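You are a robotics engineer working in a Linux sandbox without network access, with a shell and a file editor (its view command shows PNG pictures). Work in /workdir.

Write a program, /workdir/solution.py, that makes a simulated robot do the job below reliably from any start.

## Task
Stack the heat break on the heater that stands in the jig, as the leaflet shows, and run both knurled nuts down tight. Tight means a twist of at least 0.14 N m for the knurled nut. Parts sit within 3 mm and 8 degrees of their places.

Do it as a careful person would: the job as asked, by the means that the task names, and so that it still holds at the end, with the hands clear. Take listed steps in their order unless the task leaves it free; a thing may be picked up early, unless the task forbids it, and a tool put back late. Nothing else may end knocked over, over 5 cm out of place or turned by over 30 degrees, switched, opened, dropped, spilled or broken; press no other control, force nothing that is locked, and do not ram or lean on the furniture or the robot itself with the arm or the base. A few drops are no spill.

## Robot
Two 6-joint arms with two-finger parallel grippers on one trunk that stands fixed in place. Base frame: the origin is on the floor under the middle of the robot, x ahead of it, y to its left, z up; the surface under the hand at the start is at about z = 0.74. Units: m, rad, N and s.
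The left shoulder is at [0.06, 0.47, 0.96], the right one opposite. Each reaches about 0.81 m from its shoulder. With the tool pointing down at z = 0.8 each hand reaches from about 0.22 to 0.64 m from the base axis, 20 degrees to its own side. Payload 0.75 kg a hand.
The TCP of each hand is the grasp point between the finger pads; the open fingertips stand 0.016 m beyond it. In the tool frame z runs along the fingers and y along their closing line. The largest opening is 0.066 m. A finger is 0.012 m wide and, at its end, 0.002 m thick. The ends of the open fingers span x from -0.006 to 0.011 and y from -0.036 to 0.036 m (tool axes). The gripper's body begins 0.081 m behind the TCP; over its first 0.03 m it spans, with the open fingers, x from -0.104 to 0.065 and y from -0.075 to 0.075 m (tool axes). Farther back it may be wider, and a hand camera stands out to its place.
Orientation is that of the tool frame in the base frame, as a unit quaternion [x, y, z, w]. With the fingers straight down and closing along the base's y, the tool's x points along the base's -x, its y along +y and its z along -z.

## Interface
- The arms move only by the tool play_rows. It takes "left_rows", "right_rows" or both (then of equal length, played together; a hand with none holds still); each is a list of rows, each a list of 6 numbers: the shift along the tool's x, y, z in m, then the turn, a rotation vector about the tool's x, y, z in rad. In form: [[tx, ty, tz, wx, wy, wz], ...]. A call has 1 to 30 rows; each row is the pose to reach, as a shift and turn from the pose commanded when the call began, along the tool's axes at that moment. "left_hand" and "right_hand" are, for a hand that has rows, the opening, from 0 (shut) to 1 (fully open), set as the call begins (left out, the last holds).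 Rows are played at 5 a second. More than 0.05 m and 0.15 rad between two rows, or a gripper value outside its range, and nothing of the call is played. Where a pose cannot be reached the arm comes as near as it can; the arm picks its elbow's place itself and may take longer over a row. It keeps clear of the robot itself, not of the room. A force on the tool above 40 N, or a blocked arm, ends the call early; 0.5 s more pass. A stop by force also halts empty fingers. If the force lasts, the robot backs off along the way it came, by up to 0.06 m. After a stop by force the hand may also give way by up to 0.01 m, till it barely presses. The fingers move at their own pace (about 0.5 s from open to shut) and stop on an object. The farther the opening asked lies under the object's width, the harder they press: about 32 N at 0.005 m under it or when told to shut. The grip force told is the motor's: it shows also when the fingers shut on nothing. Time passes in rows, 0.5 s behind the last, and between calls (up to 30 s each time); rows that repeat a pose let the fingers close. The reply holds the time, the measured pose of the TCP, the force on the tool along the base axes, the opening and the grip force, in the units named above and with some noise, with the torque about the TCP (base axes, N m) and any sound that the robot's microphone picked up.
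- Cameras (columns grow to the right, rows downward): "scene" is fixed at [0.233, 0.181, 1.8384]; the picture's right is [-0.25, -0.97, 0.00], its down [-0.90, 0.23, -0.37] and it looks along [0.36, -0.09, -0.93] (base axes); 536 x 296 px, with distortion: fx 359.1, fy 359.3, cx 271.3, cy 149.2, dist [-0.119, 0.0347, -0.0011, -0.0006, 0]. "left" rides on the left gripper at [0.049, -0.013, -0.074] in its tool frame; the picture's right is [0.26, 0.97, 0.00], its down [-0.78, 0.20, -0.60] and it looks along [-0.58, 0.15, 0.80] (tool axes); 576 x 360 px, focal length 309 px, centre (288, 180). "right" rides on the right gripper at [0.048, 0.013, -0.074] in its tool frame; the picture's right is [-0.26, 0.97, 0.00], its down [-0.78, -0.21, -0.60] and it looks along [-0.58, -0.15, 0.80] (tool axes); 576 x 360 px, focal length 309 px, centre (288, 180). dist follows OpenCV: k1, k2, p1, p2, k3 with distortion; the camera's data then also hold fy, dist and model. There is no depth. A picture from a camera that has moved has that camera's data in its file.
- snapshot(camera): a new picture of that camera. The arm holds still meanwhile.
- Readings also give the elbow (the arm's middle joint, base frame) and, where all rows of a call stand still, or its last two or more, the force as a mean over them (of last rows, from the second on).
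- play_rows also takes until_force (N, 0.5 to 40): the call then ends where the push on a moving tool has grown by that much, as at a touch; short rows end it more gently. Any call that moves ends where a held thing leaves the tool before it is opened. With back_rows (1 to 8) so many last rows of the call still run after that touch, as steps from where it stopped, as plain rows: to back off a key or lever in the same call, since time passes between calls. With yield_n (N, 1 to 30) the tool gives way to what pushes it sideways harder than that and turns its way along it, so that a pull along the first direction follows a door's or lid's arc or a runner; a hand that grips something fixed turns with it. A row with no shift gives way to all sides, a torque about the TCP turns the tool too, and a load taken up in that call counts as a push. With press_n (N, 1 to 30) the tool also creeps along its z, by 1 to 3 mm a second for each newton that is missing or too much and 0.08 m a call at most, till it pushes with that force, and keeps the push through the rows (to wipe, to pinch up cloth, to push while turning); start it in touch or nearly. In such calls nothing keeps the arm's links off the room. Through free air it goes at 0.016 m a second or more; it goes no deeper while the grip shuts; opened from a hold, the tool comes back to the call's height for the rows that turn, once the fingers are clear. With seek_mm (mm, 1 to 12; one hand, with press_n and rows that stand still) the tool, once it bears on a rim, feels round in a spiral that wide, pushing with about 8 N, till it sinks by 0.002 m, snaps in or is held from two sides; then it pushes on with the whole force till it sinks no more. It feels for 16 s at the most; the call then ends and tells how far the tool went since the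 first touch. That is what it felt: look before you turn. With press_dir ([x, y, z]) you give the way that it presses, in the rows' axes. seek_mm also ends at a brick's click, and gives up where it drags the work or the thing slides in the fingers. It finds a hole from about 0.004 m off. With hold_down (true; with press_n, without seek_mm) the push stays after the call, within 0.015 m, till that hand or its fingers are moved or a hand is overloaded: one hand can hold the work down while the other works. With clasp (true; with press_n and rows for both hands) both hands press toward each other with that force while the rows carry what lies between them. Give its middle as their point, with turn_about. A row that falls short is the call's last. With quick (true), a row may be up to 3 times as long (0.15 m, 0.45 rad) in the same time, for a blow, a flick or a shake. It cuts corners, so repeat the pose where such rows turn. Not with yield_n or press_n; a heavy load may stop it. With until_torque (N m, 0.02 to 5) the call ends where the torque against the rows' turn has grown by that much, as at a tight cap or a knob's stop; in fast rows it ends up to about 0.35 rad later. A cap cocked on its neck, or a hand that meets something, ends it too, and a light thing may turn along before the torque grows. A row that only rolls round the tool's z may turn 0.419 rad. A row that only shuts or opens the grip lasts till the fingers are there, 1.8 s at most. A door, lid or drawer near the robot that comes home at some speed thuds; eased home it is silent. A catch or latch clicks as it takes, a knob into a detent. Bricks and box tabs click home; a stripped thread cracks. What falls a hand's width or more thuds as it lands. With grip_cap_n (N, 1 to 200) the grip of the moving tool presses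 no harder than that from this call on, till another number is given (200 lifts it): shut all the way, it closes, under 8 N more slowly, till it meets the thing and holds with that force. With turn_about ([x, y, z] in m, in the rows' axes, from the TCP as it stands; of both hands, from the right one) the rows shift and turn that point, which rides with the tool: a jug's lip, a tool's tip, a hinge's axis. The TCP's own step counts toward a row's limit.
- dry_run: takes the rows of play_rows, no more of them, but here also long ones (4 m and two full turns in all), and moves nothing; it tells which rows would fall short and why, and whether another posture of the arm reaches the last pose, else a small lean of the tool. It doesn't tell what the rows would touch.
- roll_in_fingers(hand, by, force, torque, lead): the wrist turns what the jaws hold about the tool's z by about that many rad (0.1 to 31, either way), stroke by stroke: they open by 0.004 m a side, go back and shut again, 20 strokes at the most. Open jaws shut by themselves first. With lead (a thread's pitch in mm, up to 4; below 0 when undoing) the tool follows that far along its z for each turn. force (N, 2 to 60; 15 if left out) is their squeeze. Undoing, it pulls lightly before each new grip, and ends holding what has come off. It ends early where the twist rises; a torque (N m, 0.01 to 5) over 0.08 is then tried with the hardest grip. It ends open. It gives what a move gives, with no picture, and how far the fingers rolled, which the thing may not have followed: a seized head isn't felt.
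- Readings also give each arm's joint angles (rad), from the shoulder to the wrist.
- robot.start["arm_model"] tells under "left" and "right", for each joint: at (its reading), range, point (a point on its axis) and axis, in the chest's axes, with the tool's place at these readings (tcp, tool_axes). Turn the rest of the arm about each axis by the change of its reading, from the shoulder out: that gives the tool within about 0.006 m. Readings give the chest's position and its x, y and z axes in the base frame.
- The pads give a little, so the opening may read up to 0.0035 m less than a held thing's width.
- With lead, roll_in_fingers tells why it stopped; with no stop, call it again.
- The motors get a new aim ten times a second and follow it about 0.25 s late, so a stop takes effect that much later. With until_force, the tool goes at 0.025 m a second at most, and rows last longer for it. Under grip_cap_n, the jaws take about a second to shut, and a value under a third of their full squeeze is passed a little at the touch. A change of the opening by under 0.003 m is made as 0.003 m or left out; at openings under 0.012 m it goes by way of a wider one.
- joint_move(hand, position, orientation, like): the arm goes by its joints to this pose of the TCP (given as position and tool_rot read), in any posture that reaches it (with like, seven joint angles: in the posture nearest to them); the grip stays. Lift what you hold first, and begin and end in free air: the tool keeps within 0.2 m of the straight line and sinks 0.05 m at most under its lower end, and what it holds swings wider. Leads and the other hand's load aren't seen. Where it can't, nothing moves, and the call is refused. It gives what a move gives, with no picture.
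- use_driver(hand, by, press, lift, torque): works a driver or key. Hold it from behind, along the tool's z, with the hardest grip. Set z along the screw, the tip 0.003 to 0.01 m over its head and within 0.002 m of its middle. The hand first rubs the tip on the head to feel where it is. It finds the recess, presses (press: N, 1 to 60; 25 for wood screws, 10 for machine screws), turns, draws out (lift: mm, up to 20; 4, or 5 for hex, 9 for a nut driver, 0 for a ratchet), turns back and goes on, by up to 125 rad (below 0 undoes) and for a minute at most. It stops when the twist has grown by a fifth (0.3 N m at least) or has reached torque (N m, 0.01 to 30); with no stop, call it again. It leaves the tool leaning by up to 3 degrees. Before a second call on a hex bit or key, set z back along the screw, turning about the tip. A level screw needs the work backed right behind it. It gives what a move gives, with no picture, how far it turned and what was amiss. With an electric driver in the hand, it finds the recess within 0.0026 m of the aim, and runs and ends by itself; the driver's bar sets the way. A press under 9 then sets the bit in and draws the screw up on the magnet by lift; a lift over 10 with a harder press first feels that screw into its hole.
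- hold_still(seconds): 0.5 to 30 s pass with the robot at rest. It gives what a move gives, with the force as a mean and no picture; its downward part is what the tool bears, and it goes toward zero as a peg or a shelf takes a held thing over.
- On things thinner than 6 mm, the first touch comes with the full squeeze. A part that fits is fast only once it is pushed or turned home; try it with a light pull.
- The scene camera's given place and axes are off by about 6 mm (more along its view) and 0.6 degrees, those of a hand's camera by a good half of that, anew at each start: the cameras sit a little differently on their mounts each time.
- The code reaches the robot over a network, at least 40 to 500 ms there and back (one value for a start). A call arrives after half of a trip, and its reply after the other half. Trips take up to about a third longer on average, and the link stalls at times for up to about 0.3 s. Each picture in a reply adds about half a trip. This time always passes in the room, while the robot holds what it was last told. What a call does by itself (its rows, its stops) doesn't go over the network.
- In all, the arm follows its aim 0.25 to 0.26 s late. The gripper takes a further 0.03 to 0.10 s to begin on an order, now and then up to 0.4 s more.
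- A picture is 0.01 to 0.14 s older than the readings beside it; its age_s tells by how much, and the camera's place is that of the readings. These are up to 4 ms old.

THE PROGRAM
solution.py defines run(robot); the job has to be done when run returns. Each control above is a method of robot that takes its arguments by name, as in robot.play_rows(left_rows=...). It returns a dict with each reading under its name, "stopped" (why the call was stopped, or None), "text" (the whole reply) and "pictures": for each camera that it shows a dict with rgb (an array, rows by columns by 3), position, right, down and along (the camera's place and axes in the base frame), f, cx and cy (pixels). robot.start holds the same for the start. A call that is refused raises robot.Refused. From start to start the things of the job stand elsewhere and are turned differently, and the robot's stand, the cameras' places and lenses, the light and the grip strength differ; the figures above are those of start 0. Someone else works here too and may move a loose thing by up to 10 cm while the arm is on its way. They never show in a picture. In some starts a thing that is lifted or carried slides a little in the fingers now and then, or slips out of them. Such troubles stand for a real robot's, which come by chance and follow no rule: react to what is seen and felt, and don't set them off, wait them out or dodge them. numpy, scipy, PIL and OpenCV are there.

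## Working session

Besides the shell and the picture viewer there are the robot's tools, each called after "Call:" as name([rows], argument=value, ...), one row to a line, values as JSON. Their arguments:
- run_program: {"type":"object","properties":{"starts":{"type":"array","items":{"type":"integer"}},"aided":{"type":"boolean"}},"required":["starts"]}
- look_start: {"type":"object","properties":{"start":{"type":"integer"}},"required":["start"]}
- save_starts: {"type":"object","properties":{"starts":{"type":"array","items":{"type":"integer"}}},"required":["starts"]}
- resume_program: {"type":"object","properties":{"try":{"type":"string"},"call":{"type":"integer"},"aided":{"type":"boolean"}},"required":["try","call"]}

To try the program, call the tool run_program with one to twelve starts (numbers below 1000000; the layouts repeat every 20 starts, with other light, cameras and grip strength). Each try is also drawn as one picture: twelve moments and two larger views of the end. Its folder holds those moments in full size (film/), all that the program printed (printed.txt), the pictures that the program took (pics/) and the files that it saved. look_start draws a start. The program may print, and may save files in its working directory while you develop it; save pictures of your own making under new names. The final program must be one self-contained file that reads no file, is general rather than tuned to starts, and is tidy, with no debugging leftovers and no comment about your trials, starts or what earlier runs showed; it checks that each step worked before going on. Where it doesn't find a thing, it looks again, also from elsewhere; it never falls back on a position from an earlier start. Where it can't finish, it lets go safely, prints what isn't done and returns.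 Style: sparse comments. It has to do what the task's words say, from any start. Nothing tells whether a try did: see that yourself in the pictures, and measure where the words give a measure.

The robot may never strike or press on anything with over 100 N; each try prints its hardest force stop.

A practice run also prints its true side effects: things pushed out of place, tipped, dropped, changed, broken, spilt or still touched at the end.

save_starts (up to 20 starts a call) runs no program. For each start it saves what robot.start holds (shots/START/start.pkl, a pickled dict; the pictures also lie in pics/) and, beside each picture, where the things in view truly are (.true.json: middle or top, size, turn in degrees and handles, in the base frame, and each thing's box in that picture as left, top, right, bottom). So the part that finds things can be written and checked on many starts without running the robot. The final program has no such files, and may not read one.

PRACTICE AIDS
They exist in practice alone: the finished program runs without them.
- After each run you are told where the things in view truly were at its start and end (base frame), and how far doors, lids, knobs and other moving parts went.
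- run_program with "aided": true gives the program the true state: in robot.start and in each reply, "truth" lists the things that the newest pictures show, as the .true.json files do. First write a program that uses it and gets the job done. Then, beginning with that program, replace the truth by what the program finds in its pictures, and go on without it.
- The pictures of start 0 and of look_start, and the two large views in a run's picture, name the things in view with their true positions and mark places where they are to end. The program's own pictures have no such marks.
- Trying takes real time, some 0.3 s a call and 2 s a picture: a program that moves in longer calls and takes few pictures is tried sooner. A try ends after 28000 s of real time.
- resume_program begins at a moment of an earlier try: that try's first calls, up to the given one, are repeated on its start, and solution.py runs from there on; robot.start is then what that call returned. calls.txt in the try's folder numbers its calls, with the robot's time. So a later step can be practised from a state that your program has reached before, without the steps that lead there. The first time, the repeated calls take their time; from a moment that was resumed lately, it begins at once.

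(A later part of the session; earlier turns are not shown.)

```bash
cd /workdir; cat runs/010*/out.txt
```

```text
sight 0 0.84 0.92 [-3.59 -3.04 -2.22] [-1.18 -1.14 2.61] after [-0.01 -0. -0.01] [-0. -0. 0.]
sight 1 0.92 0.00 [-2.41 -2.8 -0.43] [0.4 0.32 0.09] after [ 0.11 -0.26 0.01] [0.06 0.04 0.07]
sight 2 0.97 0.00 [-0.8 -1.65 0.1 ] [ 0.26 0.06 -0.03] after [ 0.02 -0.06 0.15] [0.02 0.02 0.01]
sight 3 0.96 0.97 [-0.42 -0.24 -0.03] [-0.16 -0.1 -0.17] after [ 0.02 -0.11 -0.16] [ 0.01 -0.01 -0.1 ]
sight 4 0.97 0.91 [ 0.28 -1.98 0.76] [-0.13 -0.08 -0.16] after [-0.19 -0.14 -0.04] [-0.05 -0.01 0.03]
sight 5 0.91 0.86 [ 0.13 0.12 -0.28] [0.03 0.04 0.04] after [ 0.13 0.05 -0.16] [0.02 0.03 0.03]
sight 6 0.94 0.89 [-0.1 -0.22 -0.23] [-0.07 -0.01 -0.03] after [ 0. -0.09 -0.13] [-0.04 -0.01 -0.01]
sight 7 0.97 0.92 [ 0.06 -0.22 0.27] [-0.02 -0.01 0.02] after [-0.01 -0.09 0.12] [-0.01 -0.01 0.02]
sight 8 0.89 0.86 [ 0.05 -0.26 -0.05] [ 0.05 -0.01 0.01] after [ 0.05 -0.25 -0.02] [ 0.05 -0.01 0.01]
[ -1.08 0. -2.21 3.83 -24.92 41.22 -6.09 -0.34 -0.22 -2.63 1.92 1.47 0.42 0.82 1.95 -7.67 -0.85 -2.37]
sight 9 0.84 0.83 [ 2.42 -3.08 2.24] [ 0.4 1.91 -0.27] after [0.01 0. 0.01] [0. 0. 0.]
sight 10 0.90 0.00 [0.61 0.31 0.42] [-0.07 -0.05 -0.02] after [ 0. 0.04 -0.01] [-0.01 -0. -0.01]
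sight 11 0.96 0.00 [-0.24 0.01 0.31] [ 0.05 0.1 -0.09] after [-0.05 0.06 0.09] [-0.01 0.01 -0.05]
sight 12 0.97 0.87 [-0.75 -0.39 -0.03] [-0.03 -0.25 -0. ] after [ 0.01 -0.02 -0.06] [-0.01 -0.03 0.01]
sight 13 0.97 0.88 [-0.04 1.87 0.09] [ 0.01 -0.14 0.24] after [-0.14 0.09 -0.11] [-0. -0.01 0.02]
sight 14 0.83 0.85 [ 0.01 -0.6 -0.27] [ 0.05 -0.08 0.08] after [-0.03 -0.51 -0.24] [ 0.05 -0.06 0.07]
sight 15 0.96 0.89 [ 0.19 0.18 -0.52] [0.05 0.06 0.05] after [ 0.22 0.09 -0.35] [0.03 0.03 0.02]
sight 16 0.95 0.92 [-0.42 0.01 -0.26] [0.06 0.03 0.07] after [-0.13 0.03 -0.15] [0.03 0.01 0.03]
sight 17 0.84 0.87 [-0.27 -0.5 -0.02] [-0.02 0.03 -0.08] after [-0.22 -0.41 0.01] [-0.02 0.02 -0.07]
[-3.42 0.46 -0.13 23.85 23.4 -3.72 4.2 -0.38 -0.76 3.51 -1.56 -4.63 0.05 -0.16 0.06 -3.7 -1.21 -0.18]
left 0.97 [-0.7 0.5 -0.8] [ 0.1 -0.1 -0.4] [ 0.2 -0. -1.9] [ 0.3 -0.3 1.1] [ 0.2 -0.5 -0. ] [ 0.3 -0.1 -1.5] [-0. 0. 0.1]
left 0.80 [-0.2 -0.7 -0.1] [1.7 1.5 0.3] [ 0.1 -0.4 0.3] [ 0.6 -0.5 0.8] [ 0.4 -0.5 0.6] [-0.2 -1.1 -0.2] [-0.4 -0.8 0. ]
left 0.97 [ 0.6 -0.3 -0.8] [ 0.4 -0.7 1. ] [-0.5 0.5 -5.4] [ 0.1 -0.2 1.8] [ 0.4 -0.6 3.6] [0.3 1.4 0.3] [ 0.2 -0.6 0.8]
left 0.80 [-0.9 2.4 -1.3] [ 0. -0.9 0.7] [-0.3 -1.5 -0.3] [-0.2 -1.2 -0.3] [-0.2 -0.4 -0.3] [ 0.3 -0.5 0. ] [ 0.7 0. -0. ]
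left 0.97 [-0. -0.7 -0.7] [0.4 0.2 1.5] [ 0.3 0.4 -0. ] [ 0.3 -0.5 -0.6] [ 0.5 0.3 -0.5] [-0. 0.1 -1. ] [-0.1 0. 0.4]
left 0.80 [-1.5 -0.7 -0.5] [-0.1 0.8 -0.1] [-0.4 0.7 -1. ] [ 0.7 -0.1 0.7] [ 0.5 -0.8 0.9] [ 0.1 -1.1 -0.8] [1. 0.4 1.6]
[[ 1.42 0. 6.62 0. ] [ 1.19 2.62 3.9 1.21] [-3.36 2.28 4.57 1.01] [-5.71 0.98 5.88 0.18] [ 3.02 6.6 -0.95 1.43] [ 4.26 0.03 8.64 0.01]]
right 0.97 [0.1 1.1 2.1] [0.4 0.8 0.2] [ 0. -0.2 -0.7] [ 0.5 -0.6 1.2] [-0.2 0. -2.2] [-0.2 0.7 0.3] [-0.3 1.2 -0.6]
right 0.80 [-0.4 0.7 0.4] [ 0.2 -0.9 0.5] [ 0.7 -0.7 0.9] [ 0.4 -0.3 0.1] [-1.2 0.6 -0.9] [-0.1 0.3 0.2] [-0.5 0.2 -0.3]
right 0.97 [0.2 0.8 0.3] [ 0.1 0.2 -1.6] [ 0.1 0.6 -0.1] [-0.3 0.4 1. ] [-0.3 0.4 0. ] [-0.3 0.2 0.1] [0.3 0.4 1.4]
right 0.80 [-0.5 -1.3 -0.3] [-0.2 0. -0.9] [-1.2 0.8 -0.9] [-0.7 -0.3 -0.8] [-0.9 -0.1 -1. ] [-0.4 -0.2 -0.7] [-0.3 -0.4 0.1]
right 0.97 [-0.3 0.5 -0.2] [ 0.7 1.2 -0.3] [-0.1 -0.4 -1.4] [-1.2 -0. -1.6] [-1. 0.6 -1.4] [ 0.3 -0.6 -0.8] [ 0.1 -0.8 1.4]
right 0.80 [-0. -0.7 0.8] [-1. 0.9 -1.7] [-0.9 1.2 -1.4] [ 0.8 -0. 0.9] [ 0.9 -0.1 0.8] [0.9 0.6 1.1] [-0.3 1. -0.7]
[[-1.35 0. 3.71 0. ] [-0.36 2.82 4.05 1.24] [ 4.4 1.54 4.32 1.1 ] [ 1.01 1.33 -0.75 -0.23] [ 2.34 7.85 2.04 0.14] [-2.61 -0.55 1.35 -0.1 ]]
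sight 0 0.90 0.88 [5.94 6.73 3.18] [ 0.25 0.96 -1.92] after [0.01 0. 0.01] [ 0. 0. -0.]
sight 1 0.92 0.00 [-0.45 1.26 0.35] [ 0.34 0.14 -0.07] after [ 0.01 -0.02 0.02] [ 0.02 0.01 -0.02]
sight 2 0.91 0.00 [0.29 1.86 0.21] [ 0.14 -0.06 0. ] after [ 0.05 0.03 -0.03] [0.02 0. 0. ]
sight 3 0.97 0.97 [-2.04 0.58 -0.21] [-0.03 -0.3 -0.06] after [-0.06 -0.03 -0.08] [ 0.01 -0.03 -0.05]
sight 4 0.96 0.91 [-0.14 -1.16 0.2 ] [ 0.01 -0.2 0.04] after [-0.23 -0.1 0.04] [-0.03 -0.04 0.04]
sight 5 0.91 0.84 [-0.03 0.47 -0.29] [-0.08 -0.05 -0.05] after [-0.04 0.38 -0.24] [-0.06 -0.04 -0.04]
sight 6 0.93 0.85 [ 0.2 -0.4 -0.13] [-0.07 0.04 0.05] after [ 0.13 -0.21 -0.12] [-0.04 0.02 0.05]
sight 7 0.97 0.95 [-0.08 -0.36 -0.04] [-0.05 0.01 0.01] after [-0.04 -0.22 -0.06] [-0.03 0. 0.02]
sight 8 0.91 0.84 [ 0.19 0.37 -0.28] [ 0.01 -0.02 0.01] after [ 0.17 0.29 -0.22] [ 0.01 -0.02 0.01]
[ -0.82 -5.96 -1.24 5.53 21.79 -34.59 4.18 0.25 -0.96 -1.61 5.99 1.11 -0.49 3.28 -1.3 -2.7 -3.44 1.42]
sight 9 0.86 0.88 [ 5.19 -1.25 5.39] [-0.68 1.66 1.15] after [0.01 0. 0.01] [-0. 0. 0.]
sight 10 0.90 0.00 [ 2.26 -2.99 0.39] [ 0.27 -0.07 -0.04] after [-0. -0.08 0.04] [ 0.02 -0. -0. ]
sight 11 0.96 0.00 [-0.13 1.34 -0.12] [-0.14 0.1 -0.05] after [-0.02 0.06 0.06] [-0.02 0.02 -0.05]
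sight 12 0.97 0.77 [-1.94 -2.19 -0.48] [ 0.11 -0.02 -0.02] after [-0.02 -0.13 -0.01] [ 0.02 -0.01 -0.02]
sight 13 0.99 0.90 [0.34 2.09 0.41] [ 0.09 -0.08 -0.01] after [-0.15 0.23 -0.12] [ 0.07 0.01 -0.07]
sight 14 0.86 0.87 [-0.24 -0.33 -0.14] [ 0.08 -0.07 0.01] after [-0.23 -0.32 -0.16] [ 0.07 -0.06 0.01]
sight 15 0.97 0.89 [ 0.49 0.14 -0.61] [ 0.04 -0.02 0.04] after [ 0.34 0.09 -0.47] [ 0.02 -0.01 0.02]
sight 16 0.94 0.89 [ 0.31 -0.11 -0.55] [-0.02 0.02 -0.01] after [ 0.2 -0. -0.31] [-0.01 0.03 0.01]
sight 17 0.85 0.90 [-0.2 -0.2 -0.24] [ 0. -0.09 -0. ] after [-0.18 -0.17 -0.2 ] [ 0.01 -0.07 -0. ]
[ -0.63 -1.93 -0.81 8.23 23.28 -19.55 4.02 -1.18 0.52 -2.35 1.52 -0.85 -3.72 -0.02 -3.74 -4.7 5.66 -1.2 ]
left 0.97 [-1.5 -0.3 -0.4] [-0.3 -1.1 0.8] [ 0.6 -0.3 0.8] [-0.6 -0.5 -0.2] [ 0.1 0.1 -0.5] [0.4 0.1 1.3] [-0.3 -0.2 -0.5]
left 0.80 [-1.3 1. -2.2] [0.6 0.5 2.7] [-0. -1.7 -0.6] [ 0.5 -0.1 1.2] [-0.2 0.4 -0.3] [ 0.1 -0.6 0.2] [-0.8 -1.3 -1.2]
left 0.97 [ 0.3 -0.6 -1.8] [-0.4 -0.7 0.3] [-0. -1. -0.2] [-0.1 0.3 -0.8] [-0. 1. -0.7] [-0.5 -1. -2.1] [0.5 0.7 1.9]
left 0.80 [-1.2 -0.5 0.3] [-0.6 -0.1 1. ] [-0. 0.2 -0.1] [-0. -0.4 0. ] [-0.2 0.3 -0.6] [-1.9 0.2 -2.9] [ 0.2 -0.1 0.6]
left 0.97 [ 0.6 -1.1 -0.4] [ 0.1 -2.1 -0. ] [-0.4 0.2 -1.3] [ 0.1 -1. 0.3] [-0.7 -0.1 -3.1] [-0.6 -0. 0.2] [0.1 0. 2.5]
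left 0.80 [-0.8 1. -0.9] [-0.1 -0.5 -1. ] [ 0.1 -0.3 0.3] [-1.7 -1.4 -0.9] [-0.3 0.2 -0.1] [-0.6 -0.2 0.4] [-0. -0.2 0.5]
[[ 2.7 0. 6.61 0. ] [ 1.12 2.25 5.33 0.93] [ 0.88 1.98 4.19 0.34] [-10.42 1.59 3.96 0.09] [ 1.73 7.61 2.69 1.03] [ 8.67 0.24 6.91 0.08]]
right 0.97 [-0.2 -1.1 0.7] [-0.3 0.4 0.5] [-1.1 0.3 -1.2] [0.1 0.2 0. ] [ 0.3 -0.3 0. ] [ 0.2 0.8 -0.1] [ 0.1 -0. 0.4]
right 0.80 [-1. 0.6 -0.7] [-0.3 0.3 -0.2] [-0.2 -0.2 0.1] [-1.1 0.4 -1.2] [-0.6 0.8 -0.5] [-0.6 -0.3 0. ] [-0.4 -0.2 -0.3]
right 0.97 [ 0. 1.5 -0.5] [0.2 0.3 0.9] [ 0. 0. -0.2] [ 1.5 -0.5 3.8] [-1.3 -1.4 -1.6] [-0.6 -0.9 -1.3] [ 0.2 -0.3 2.1]
right 0.80 [-0.9 -1.2 -1.6] [1.2 1.2 0.7] [ 0.2 -0.7 0.5] [-0.7 0.1 -1.1] [-1. 1.1 -0.6] [0.2 0. 1.4] [ 0.8 -0.6 0.6]
right 0.97 [0.3 0.3 1. ] [-0.1 -0.2 -0.9] [-0.8 1. -2.3] [ 0.3 -0.8 1.5] [-0.3 -0.9 -1.8] [0.2 0.1 0.3] [ 0.2 -0.4 0.7]
right 0.80 [-1.3 2.1 -1.5] [ 1.6 -0.6 -0.7] [ 0.5 0. -0.7] [-0.1 -1.2 -1.4] [-0.8 -0.1 -0.1] [-0.5 -0.8 -0.3] [ 0.3 -0.4 0.5]
[[-0.12 0. 4.64 0. ] [ 1.84 2.46 2.43 1.29] [ 2.34 1.96 5.37 0.74] [-1.09 0.04 -0.4 -0.26] [ 0.11 6.87 0.02 1.15] [ 0.41 0.03 2.71 0. ]]
sight 0 0.83 0.87 [-0.11 3.42 -1.11] [ 1.49 -1.79 -4.57] after [-0. 0. -0.] [ 0. -0. -0.]
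sight 1 0.85 0.00 [0.05 0.73 0.29] [-0.24 0.1 0.05] after [0.02 0.04 0.04] [-0.02 0.01 0.01]
sight 2 0.93 0.00 [-2.12 5.01 -0.19] [-0.02 0.13 -0.06] after [0.06 0.05 0.03] [ 0.01 0.01 -0.02]
sight 3 0.90 0.93 [-2.06 0.54 -0.47] [-0.05 -0.22 -0.08] after [-0.05 -0.08 -0.21] [ 0.01 -0.02 -0.07]
sight 4 0.91 0.90 [ 0.11 -1.32 0.79] [-0.07 -0.18 -0.09] after [-0.21 -0.01 0.16] [-0.02 -0.05 0.02]
sight 5 0.83 0.85 [ 0.13 -0.01 -0.01] [0.06 0.04 0.04] after [ 0.12 -0.06 0.04] [0.05 0.03 0.03]
sight 6 0.90 0.76 [-0.06 -0.44 -0.22] [-0.07 0.01 -0.05] after [ 0.05 -0.17 -0.13] [-0.04 -0. -0.02]
sight 7 0.96 0.86 [-0.12 -0.19 0.11] [-0.02 -0.02 -0.03] after [-0.06 -0.09 0.04] [-0.01 -0.02 -0.01]
sight 8 0.81 0.86 [ 0.31 -0.08 0.1 ] [0.01 0.05 0.02] after [ 0.26 -0.08 0.09] [0.01 0.05 0.02]
[ 4.68 1.13 2.5 -38.68 -10.79 -64.51 -1.24 -2.62 0.01 1.33 -1.92 -6.33 3.32 1.64 -0.85 -0.66 4.13 3.12]
sight 9 0.87 0.85 [ 0.45 -0.58 0.72] [-0.92 -1.06 2.15] after [-0. -0. -0.] [-0. -0. 0.]
sight 10 0.94 0.00 [ 0.15 -2.46 -0.02] [ 0.17 0.23 -0.06] after [ 0.04 -0.04 0.07] [ 0.01 0.02 -0.01]
sight 11 0.97 0.00 [-0.52 -1. 0.34] [-0.01 0.18 -0.05] after [0.03 0.04 0.14] [-0.02 0.03 -0.03]
sight 12 0.92 0.89 [-1.14 -0.89 -0.22] [0.08 0.05 0.04] after [-0.03 -0.02 0.02] [0.01 0.01 0.03]
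sight 13 0.95 0.89 [0.43 2.3 0.02] [-0.09 -0.14 0.15] after [-0.02 0.15 -0.19] [-0.02 0.01 0. ]
sight 14 0.84 0.89 [-0.15 -0.5 -0.34] [ 0.07 -0.08 0.09] after [-0.13 -0.45 -0.28] [ 0.06 -0.06 0.08]
sight 15 0.95 0.89 [ 0.08 0.22 -0.74] [0.14 0.07 0.02] after [ 0.2 0.11 -0.48] [ 0.08 0.04 -0.01]
sight 16 0.94 0.92 [-0.1 -0.15 -0.45] [0.03 0.05 0.03] after [ 0.02 -0.04 -0.24] [0.02 0.03 0.01]
sight 17 0.84 0.87 [-0.18 -0.64 -0.23] [ 0.08 -0.05 0.02] after [-0.17 -0.59 -0.22] [ 0.08 -0.05 0.02]
[ 1.65 1.25 -3.26 -15.85 -2.49 -31.32 -2.07 1.16 -0.23 -3.59 -1.88 2.24 -0.13 -1.48 -1.3 4.04 1.65 -1.48]
left 0.97 [-0.6 -0.5 -1.3] [0.8 1.2 1.9] [0.6 0.1 0.6] [ 0.3 -1. 0.3] [-0.6 -0.3 -0.6] [-0.2 -0.3 0.9] [ 0.1 -0.5 0. ]
left 0.80 [-0.4 0.6 -0.2] [-1.5 -0.6 -1.7] [ 1.2 -0.2 1.7] [ 0.3 -0.2 -0. ] [0.5 0.1 0.1] [-0.1 -0.2 0.4] [-0.5 -0.3 -0.6]
left 0.97 [-0.2 -0.6 -1.2] [ 0.4 1.1 -3.6] [-0. -1. -0.2] [-0.2 -1.5 -0.1] [ 0.4 -0.7 -0. ] [-0.3 0.6 0.7] [ 0.5 -0.3 1.4]
left 0.80 [-0.6 1. 1.4] [ 0.2 -1.1 0.7] [-0.1 -0.6 -0.5] [-0.5 -0.2 0.1] [-0.6 0.6 -0.8] [0.3 0.9 0.3] [-0. -0.8 0.4]
left 0.97 [ 0.9 -0.7 0.9] [1. 0.6 0.1] [ 0.1 -0.9 -0.4] [0.3 0.6 1.8] [ 0. -0.6 0. ] [-0.7 -1. -1.5] [-0.7 -0.8 0.3]
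left 0.80 [-1.5 -0.6 0.9] [0.4 0.7 0.1] [0.7 1.1 0.3] [-0.1 -0.1 -0.2] [-0.3 -0. -0.5] [ 0.3 -0.2 -0.9] [ 0.4 -0.7 -1.1]
[[-3.84 0. 4.86 0. ] [ 2.16 2.64 7.24 0.71] [ 1.33 1.56 3.71 0.65] [ 5.15 1.39 5.93 0.64] [ 2.31 7.29 2.27 0.69] [-9.41 0.21 8.09 0.05]]
right 0.97 [-0.3 -0.4 3.1] [-0.1 -0.3 -0.6] [ 0.5 -0.2 -2.3] [0.4 0.3 0.2] [-0.2 -0.4 1. ] [ 0.1 0.8 -0.6] [-0.5 0.9 -1.4]
right 0.80 [ 1.5 -0.4 0.8] [ 0.8 -0.5 -0.2] [ 0.1 0. -0.1] [ 0.3 -1.1 1.6] [0. 0.3 0.6] [0.1 0.4 0.4] [-0.3 1. -0.2]
right 0.97 [-0.1 1.7 0.3] [ 0.6 0.1 -0.3] [-0.4 -0. -1. ] [-1.3 0. -0.4] [ 0.6 -0.9 1.5] [-0.1 -0. -0.5] [-0.3 -0.3 0.7]
right 0.80 [-0.3 1.8 0.5] [0.6 0.1 0.3] [-0.7 1.2 -0.1] [-0.5 1.4 -0.6] [-0.5 0. -0.8] [-0.6 0.3 0.1] [-0.1 -0.5 -0.6]
right 0.97 [0.5 0.2 0.8] [ 0.1 -0.4 1. ] [ 0.4 0.5 -0. ] [-0. -1.3 1.5] [-0.3 0.3 -0.8] [-0.1 -0.7 1. ] [ 0.1 -0.3 -0.4]
right 0.80 [ 0.1 -1.8 -0.8] [-0.5 1.3 -0.7] [0.9 0.2 1.6] [ 1. -0.1 1. ] [-0.5 -0.7 -0.8] [-0.6 -0.6 0.6] [ 0.5 -0. 0.2]
[[-1.93 0. 6.21 0. ] [ 0.29 2.62 2.76 1.2 ] [-4.8 2.71 1.96 1.23] [-7.62 0.57 7.8 0.02] [ 5.07 5.18 -0.6 0.99] [ 4.19 0.16 13.41 0.06]]
```

```bash
cd /workdir && ls . src dev && cat src/a_head.py src/b_solids.py src/c_kit.py
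```

```text
.:
dev
pics
runs
shots
solution.py
src
start0

dev:
G.json
ba.py
base0.py
e1.py
e2.py
e3.py
e4.py
e5.py
e6.py
e7.py
geo.py
hook.py
kerr.py
kin.py
lg.py
mont.py
ov.py
poses4.pkl
t.py
tri.py
v0.py

src:
a_head.py
b_solids.py
c_kit.py
d_vision.py
e_arm.py
"""Stack the heat break on the heater in the jig and run both knurled nuts down tight.

The heater is only within reach of a tilted hand, so every part is taken and set with the tool tilted.
Parts and cameras are located by fitting edge models to the pictures; the idle hand's camera watches from the side.
"""
import cv2
import numpy as np
from scipy.spatial import ConvexHull
from scipy.spatial.transform import Rotation

MM = 0.001
DEG = np.pi / 180
UP = np.array([0.0, 0.0, 1.0])


def rot(vector):
    return Rotation.from_rotvec(vector).as_matrix()


def rotvec(matrix):
    return Rotation.from_matrix(matrix).as_rotvec()


def unit(v):
    return v / np.maximum(np.linalg.norm(v, axis=-1, keepdims=True), 1e-12)


def level(angle):
    return np.array([np.cos(angle), np.sin(angle), 0.0])


def bearing(v):
    return float(np.arctan2(v[1], v[0]))


def wrap(angle, period=2 * np.pi):
    return (angle + period / 2) % period - period / 2


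def flat(v):
    return float(np.hypot(v[0], v[1]))


class Pose:
    def __init__(self, p=(0, 0, 0), R=None):
        self.p = np.array(p, float)
        self.R = np.eye(3) if R is None else R

    def __matmul__(self, other):
        return Pose(self.p + self.R @ other.p, self.R @ other.R)

    def __call__(self, points):
        return np.asarray(points) @ self.R.T + self.p

    def __add__(self, twist):
        return Pose(self.p + twist[:3], rot(twist[3:]) @ self.R if len(twist) == 6 else self.R)

    def __sub__(self, other):
        return np.r_[self.p - other.p, rotvec(self.R @ other.R.T)]

    def inv(self):
        return Pose(-self.R.T @ self.p, self.R.T)

    @property
    def yaw(self):
        return float(np.arctan2(self.R[1, 0] - self.R[0, 1], self.R[0, 0] + self.R[1, 1]))

    @property
    def lean(self):
        return float(np.arccos(np.clip(self.R[2, 2], -1, 1)))


def upright(p, yaw=0.0):
    return Pose(p, rot(UP * yaw))


# ---------------------------------------------------------------- solids and their edges

def circle(centre, radius, z, spacing, squareness=0.0):
    n = int(np.clip(2 * np.pi * radius / spacing, 8, 120))
    a = (np.arange(n) + 0.5) * 2 * np.pi / n

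    def at(a):
        r = radius - squareness * np.sin(2 * a) ** 2
        return np.c_[centre[0] + r * np.cos(a), centre[1] + r * np.sin(a), np.full(n, z)]
    return at(a), unit(at(a + 1e-3) - at(a - 1e-3))


def segment(a, b, spacing):
    n = int(np.clip(np.linalg.norm(b - a) / spacing, 1, 40))
    return a + np.outer((np.arange(n) + 0.5) / n, b - a), np.tile(unit(b - a), (n, 1))


class Tube:
    """An upright cylinder (mm), optionally bored, tapered at the top or flattened between its four holes."""

    def __init__(self, r, z0, z1, bore=0.0, at=(0, 0), taper=(0, 0), squareness=0.0, holes=0.0):
        self.r, self.z0, self.z1, self.bore = r * MM, z0 * MM, z1 * MM, bore * MM
        self.at, self.taper = np.array(at) * MM, np.array(taper) * MM
        self.squareness, self.holes = squareness * MM, holes * MM

    def edges(self, eye, spacing):
        r_top, shoulder = self.r - self.taper[0], self.z1 - self.taper[1]
        out = [circle(self.at, r_top, self.z1, spacing, self.squareness),
               circle(self.at, self.r, self.z0, spacing, self.squareness)]
        if self.bore:
            out += [circle(self.at, self.bore, z, spacing) for z in (self.z0, self.z1)]
        if self.holes:
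            face = self.z1 if eye[2] > self.z0 else self.z0
            out += [circle(STUD_CIRCLE * MM * level(k * np.pi / 2), self.holes, face, spacing / 2) for k in range(4)]
        away = eye[:2] - self.at
        if flat(away) > 1.05 * self.r and self.z1 - self.z0 > 4 * MM:
            axis = np.r_[self.at, 0]
            for side in (-1, 1):
                e = level(bearing(away) + side * np.arccos(self.r / flat(away)))
                knee = axis + self.r * e + shoulder * UP
                out.append(segment(axis + self.r * e + self.z0 * UP, knee, spacing))
                if self.taper[1]:
                    out.append(segment(knee, axis + r_top * e + self.z1 * UP, spacing))
        return out

    def hides(self, points, eye):
        skin = 0.12 * MM
        o, d = points[:, :2] - self.at, eye - points
        dz = np.where(np.abs(d[:, 2]) < 1e-9, 1e-9, d[:, 2])
        ta, tb = (self.z0 + skin - points[:, 2]) / dz, (self.z1 - self.taper[1] * 0.7 - skin - points[:, 2]) / dz
        a = np.maximum((d[:, :2] ** 2).sum(1), 1e-12)
        mid = -(o * d[:, :2]).sum(1) / a
        miss = (o ** 2).sum(1) - a * mid ** 2

        def half_chord(r):
            return np.sqrt(np.maximum(r * r - miss, 0) / a)
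        outer = half_chord(self.r - self.squareness / 2 - skin)
        lo = np.maximum(np.maximum(np.minimum(ta, tb), mid - outer), 0)
        hi = np.minimum(np.minimum(np.maximum(ta, tb), mid + outer), 1)
        inner = half_chord(self.bore + skin if self.bore else 0.0)
        return (hi > lo) & ((lo < mid - inner) | (hi > mid + inner))


class Hull:
    """A convex solid (mm) that only hides things."""

    def __init__(self, corners):
        self.corners = np.array(corners, float) * MM
        self.planes = np.unique(ConvexHull(self.corners).equations.round(8), axis=0)

    def edges(self, eye, spacing):
        return []

    def hides(self, points, eye):
        height = points @ self.planes[:, :3].T + self.planes[:, 3] + 0.12 * MM
        climb = (eye - points) @ self.planes[:, :3].T
        climb[np.abs(climb) < 1e-12] = 1e-12
        t = -height / climb
        return np.where(climb > 0, t, 1).min(1, initial=1) > np.where(climb < 0, t, 0).max(1, initial=0)


class Box(Hull):
    def __init__(self, xs, ys, zs, drawn=True):
        super().__init__([(x, y, z) for x in xs for y in ys for z in zs])
        self.drawn = drawn

    def edges(self, eye, spacing):
        c = self.corners
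        return [segment(c[i], c[i | bit], 2 * spacing)
                for i in range(8) for bit in (1, 2, 4) if self.drawn and not i & bit]


class Body:
    def __init__(self, solids, pose):
        self.solids, self.pose = solids, pose

    def edges(self, eye, spacing):
        local = self.pose.inv()(eye)
        found = [e for solid in self.solids for e in solid.edges(local, spacing)]
        return np.vstack([e[0] for e in found]), np.vstack([e[1] for e in found])

    def hides(self, points, eye):
        back = self.pose.inv()
        points, eye = back(points), back(eye)
        return np.any([solid.hides(points, eye) for solid in self.solids], axis=0)


# ---------------------------------------------------------------- the kit and the gripper (mm)

TABLE_HEIGHT = 0.74
BOARD_SIZE = (330, 560, 10)
STAND_HEIGHT = 12
RING_STANDS = [(75, 220), (75, 130), (75, -130)]
WASHER_STANDS = [(-15, -120), (-70, -120)]
BOARD = ([Box((-165, 165), (-280, 280), (-10, 0)), Box((-14, 34), (-47.8, 47.8), (12, 105.8)),
          Box((-26, 34), (-70, 70), (0, 12.5), drawn=False)]
         + [tube for at in RING_STANDS for tube in (Tube(19, 0, STAND_HEIGHT, at=at), Tube(13.5, 12, 16, at=at))])
HEATER_IN_JIG = Pose(np.array([10, 0, 152.2]) * MM)

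STUD_CIRCLE = 22.5
LONG_STUDS = [Tube(1.9, 0, 43.9, at=(0, s * STUD_CIRCLE), taper=(0.85, 1.2)) for s in (-1, 1)]
SHORT_STUDS = [Tube(1.75, 0, 28.8, at=(s * STUD_CIRCLE, 0), taper=(1.0, 1.5)) for s in (1, -1)]
TERMINALS = [Tube(1.3, 0, 21.9, at=(s * 7.5, 0), taper=(0.75, 1.1)) for s in (1, -1)]
PINS = LONG_STUDS + SHORT_STUDS + TERMINALS
HEATER = [Tube(31.1, -3, 0), Box((-18, 18), (-31, 31), (-46, -3), drawn=False)] + PINS

FINGER_END = [(x, y, 15.5) for x in (-0.8, 9.2) for y in (0, 3)] + [(x, y, -30) for x in (-17, 17) for y in (3, 27)]
FINGER_ROOT = [(x, y, z) for x, z in ((-17, -28), (17, -28), (28, -38), (-30, -80), (30, -80)) for y in (3, 33)]
FINGERS = {s: [Hull(np.array(c) * [1, s, 1]) for c in (FINGER_END, FINGER_ROOT)] for s in (1, -1)}
PALM = [Box((-104, 65), (-75, 75), (-200, -81), drawn=False)]
PINCH = np.array([4, 0, 11]) * MM
FULL_GAP = 66 * MM


class Kind:
    def __init__(self, name, solids, colour, grip_height, stands=()):
        self.name, self.solids, self.colour, self.stands = name, solids, colour, stands
        self.grip_height = grip_height * MM
        self.radius, self.height = solids[0].r, solids[0].z1
        self.width = 2 * (self.radius - solids[0].squareness)
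        self.is_ring = bool(solids[0].holes)


SLEEVE = Kind("red sleeve", [Tube(4.7, 0, 24.5, 1.8)], "red", 20)
BROWN_RING = Kind("brown fibre ring", [Tube(28.5, 0, 1.8, 15.9, squareness=1.55, holes=2.45)], "orange", 1, RING_STANDS)
SPACER = Kind("ceramic spacer", [Tube(6.05, 0, 13.6, 2.15)], "pale", 10)
STEEL_RING = Kind("steel backing ring", [Tube(28.5, 0, 1.8, 15.9, holes=2.45)], "pale", 1, RING_STANDS)
BLACK_RING = Kind("black fibre ring", [Tube(28.5, 0, 1.8, 15.9, squareness=1.55, holes=2.45)], "black", 1, RING_STANDS)
COLLAR = Kind("black collar", [Tube(28.5, 0, 12, 15.9, holes=2.45)], "black", 10)
WASHER = Kind("washer", [Tube(7.8, 0, 1.9, 2.15)], "pale", 1, WASHER_STANDS)
NUT = Kind("knurled nut", [Tube(9.5, 3.2, 13, 1.7)], "brass", 11)
```

```bash
cd /workdir && cat src/d_vision.py
```

```text
# ---------------------------------------------------------------- pictures

def spread(mm, degrees=0.0):
    return np.r_[np.broadcast_to(mm, 3) * MM, np.broadcast_to(degrees, 3) * DEG]


class View:
    """A picture, the pose of its camera and the bodies that may hide one another in it."""

    def __init__(self, picture, pose=None, bodies=()):
        self.rgb = np.asarray(picture["rgb"], np.float32)
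        r, g, b = cv2.split(self.rgb)
        self.tones = cv2.merge([0.3 * r + 0.55 * g + 0.15 * b, 0.9 * (r - g), 0.9 * ((r + g) / 2 - b)])
        self.f, self.centre = picture["f"], np.array([picture["cx"], picture["cy"]]) - 0.5
        self.radial = np.asarray(picture.get("dist", (0, 0)))[:2]
        self.size = np.array(self.rgb.shape[1::-1])
        axes = np.array([picture["right"], picture["down"], picture["along"]]).T
        self.pose = pose or Pose(picture["position"], rot(rotvec(axes)))
        self.bodies = list(bodies)

    def project(self, points):
        c = self.pose.inv()(points)
        xy = np.clip(c[..., :2] / np.maximum(c[..., 2:], 1e-6), -3, 3)
        if self.radial.any():
            r2 = (xy ** 2).sum(-1, keepdims=True)
            xy = xy * (1 + self.radial[0] * r2 + self.radial[1] * r2 ** 2)
        return self.f * xy + self.centre

    def inside(self, uv):
        return np.all((uv > 3) & (uv < self.size - 4), axis=-1)

    def sees(self, points, also=()):
        seen = self.inside(self.project(points))
        for body in self.bodies + [b for b in also if b not in self.bodies]:
            if seen.any():
                seen[seen] = ~body.hides(points[seen], self.pose.p)
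        return seen

    def scale(self, point):
        return self.f / np.linalg.norm(self.pose.p - point)

    def outline(self, body):
        points, tangents = body.edges(self.pose.p, 2.5 / self.scale(body.pose.p))
        seen = self.sees(body.pose(points), [body])
        return points[seen], tangents[seen]

    def trace(self, pose, points, tangents):
        uv = self.project(pose(points))
        along = unit(self.project(pose(points + 1e-5 * tangents)) - uv)
        return uv, along[:, ::-1] * [1, -1]

    def crossings(self, uv, normal, reach):
        """Offsets and strengths of the edges that cross each normal."""
        s = np.arange(-reach - 1.25, reach + 1.3, 0.5)
        along = normal[:, None, ::-1] * [1, -1]
        line = uv[:, None] + s[:, None] * normal[:, None]
        profile = np.mean([sample(self.tones, line + k * along) for k in (-1.2, 0, 1.2)], axis=0)
        step = np.linalg.norm(profile[:, 3:] - profile[:, :-3], axis=2)
        a, b, c = step[:, :-2], step[:, 1:-1], step[:, 2:]
        peak = (b > a) & (b >= c) & (b > 4)
        offset = s[1:-4] + 0.75 + 0.25 * (c - a) / np.maximum(2 * b - a - c, 1e-6) * peak
        rival = np.maximum(cv2.dilate(b, np.ones((1, 11))), 1e-6)
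        return offset, peak * b / (b + 15) * np.minimum(1, 1.5 * b / rival) ** 2


def sample(image, uv):
    uv = uv.astype(np.float32)
    return cv2.remap(image, uv[..., 0], uv[..., 1], cv2.INTER_LINEAR, borderMode=cv2.BORDER_REPLICATE)


def grain(tones, blur):
    """The direction of the edge at each pixel as a doubled angle, fading where there is no contrast."""
    smooth = cv2.GaussianBlur(tones, (0, 0), blur)
    gx, gy = cv2.Sobel(smooth, -1, 1, 0) / 8, cv2.Sobel(smooth, -1, 0, 1) / 8
    xx, xy, yy = (gx * gx).sum(2), (gx * gy).sum(2), (gy * gy).sum(2)
    power = xx + yy
    power = 0.6 * power + 0.4 * cv2.dilate(power, np.ones((5, 5))) + 6 / blur ** 2
    return cv2.merge([(xx - yy) / power, 2 * xy / power])


def doubled(normal):
    return np.stack([normal[..., 0] ** 2 - normal[..., 1] ** 2, 2 * normal[..., 0] * normal[..., 1]], -1)


def best_shift(view, bodies, reach, rolls=(0.0,)):
    """The shift and roll in the picture that lay the bodies' outlines best on its edges."""
    traces = [view.trace(body.pose, *view.outline(body)) for body in bodies]
    uv, normal = (np.vstack(t) for t in zip(*traces))
    if not len(uv):
        return np.zeros(2), 0.0
    step = 1 if reach < 20 else 2
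    field = cv2.copyMakeBorder(grain(view.tones, step)[1:-1, 1:-1], 1, 1, 1, 1, cv2.BORDER_CONSTANT)
    span = np.arange(-int(reach), int(reach) + 1, step)
    shifts = np.stack(np.meshgrid(span, span), -1).reshape(-1, 1, 2)
    every = 1 + len(uv) // 500
    uv, wanted = uv[::every] - view.centre, doubled(normal[::every])
    scores = np.array([(sample(field, uv @ rot(UP * roll)[:2, :2].T + view.centre + shifts) * wanted).sum(2).mean(1)
                       for roll in rolls]) - 0.04 * (shifts ** 2).sum((1, 2)) / reach ** 2
    i, k = np.unravel_index(scores.argmax(), scores.shape)
    return shifts[k, 0], rolls[i]


def aim_camera(view, bodies, reach, rolls=(0.0,)):
    (du, dv), roll = best_shift(view, bodies, reach, rolls)
    view.pose = view.pose @ Pose(R=rot([dv / view.f, -du / view.f, -roll]))


def aim_body(view, body, reach):
    scale = view.scale(body.pose.p)
    shift, _ = best_shift(view, [body], reach * scale)
    body.pose = body.pose + view.pose.R[:, :2] @ shift / scale


class Fit:
    """Moves cameras and bodies, each held to a prior (pose, spread), till the outlines lie on the pictures' edges."""

    def __init__(self, views, bodies, priors, widths=(2.5, 1.5, 1.0, 0.7)):
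        self.priors = priors
        self.columns = {item: slice(6 * i, 6 * i + 6) for i, item in enumerate(priors)}
        self.stiffness = np.diag(1 / np.maximum(np.concatenate([s for _, s in priors.values()]), 1e-6) ** 2)
        self.matches = {}
        for width in widths:
            pairs = []
            for view in views:
                for body in bodies:
                    points, tangents = view.outline(body)
                    self.matches[view, body] = np.zeros(0)
                    if len(points):
                        uv, normal = view.trace(body.pose, points, tangents)
                        pairs.append((view, body, points, uv, normal, *view.crossings(uv, normal, 2.5 * width + 2)))
            for _ in range(3):
                self.step(pairs, width)

    def step(self, pairs, width):
        self.information = np.zeros_like(self.stiffness)
        pull = self.stiffness @ np.concatenate([pose - item.pose for item, (pose, _) in self.priors.items()])
        for view, body, points, uv, normal, offsets, strengths in pairs:
            world = body.pose(points)
            misses = offsets - ((view.project(world) - uv) * normal).sum(1, keepdims=True)
            weights = strengths * np.exp(-0.5 * (misses / width) ** 2)
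            chosen = np.arange(len(points)), weights.argmax(1)
            self.matches[view, body] = weights[chosen]
            c = view.pose.inv()(world)
            slope = (view.f / c[:, 2:] * np.c_[normal, -(normal * c[:, :2]).sum(1) / c[:, 2]]) @ view.pose.R.T
            J = np.zeros((len(points), len(pull)))
            for item, sign in ((body, 1), (view, -1)):
                if item in self.columns:
                    J[:, self.columns[item]] = sign * np.c_[slope, np.cross(world - item.pose.p, slope)]
            weighted = J.T * weights[chosen] / (0.4 + 0.4 * width) ** 2
            self.information += weighted @ J
            pull += weighted @ misses[chosen]
        change = np.linalg.solve(self.information + self.stiffness, pull)
        for item, columns in self.columns.items():
            item.pose = item.pose + change[columns]

    def support(self, body, view=None):
        """The share of the body's visible outline that lies on an edge."""
        found = np.concatenate([m for (v, b), m in self.matches.items() if b is body and view in (v, None)])
        return float((found > 0.2).sum() / max(len(found), 12))
```

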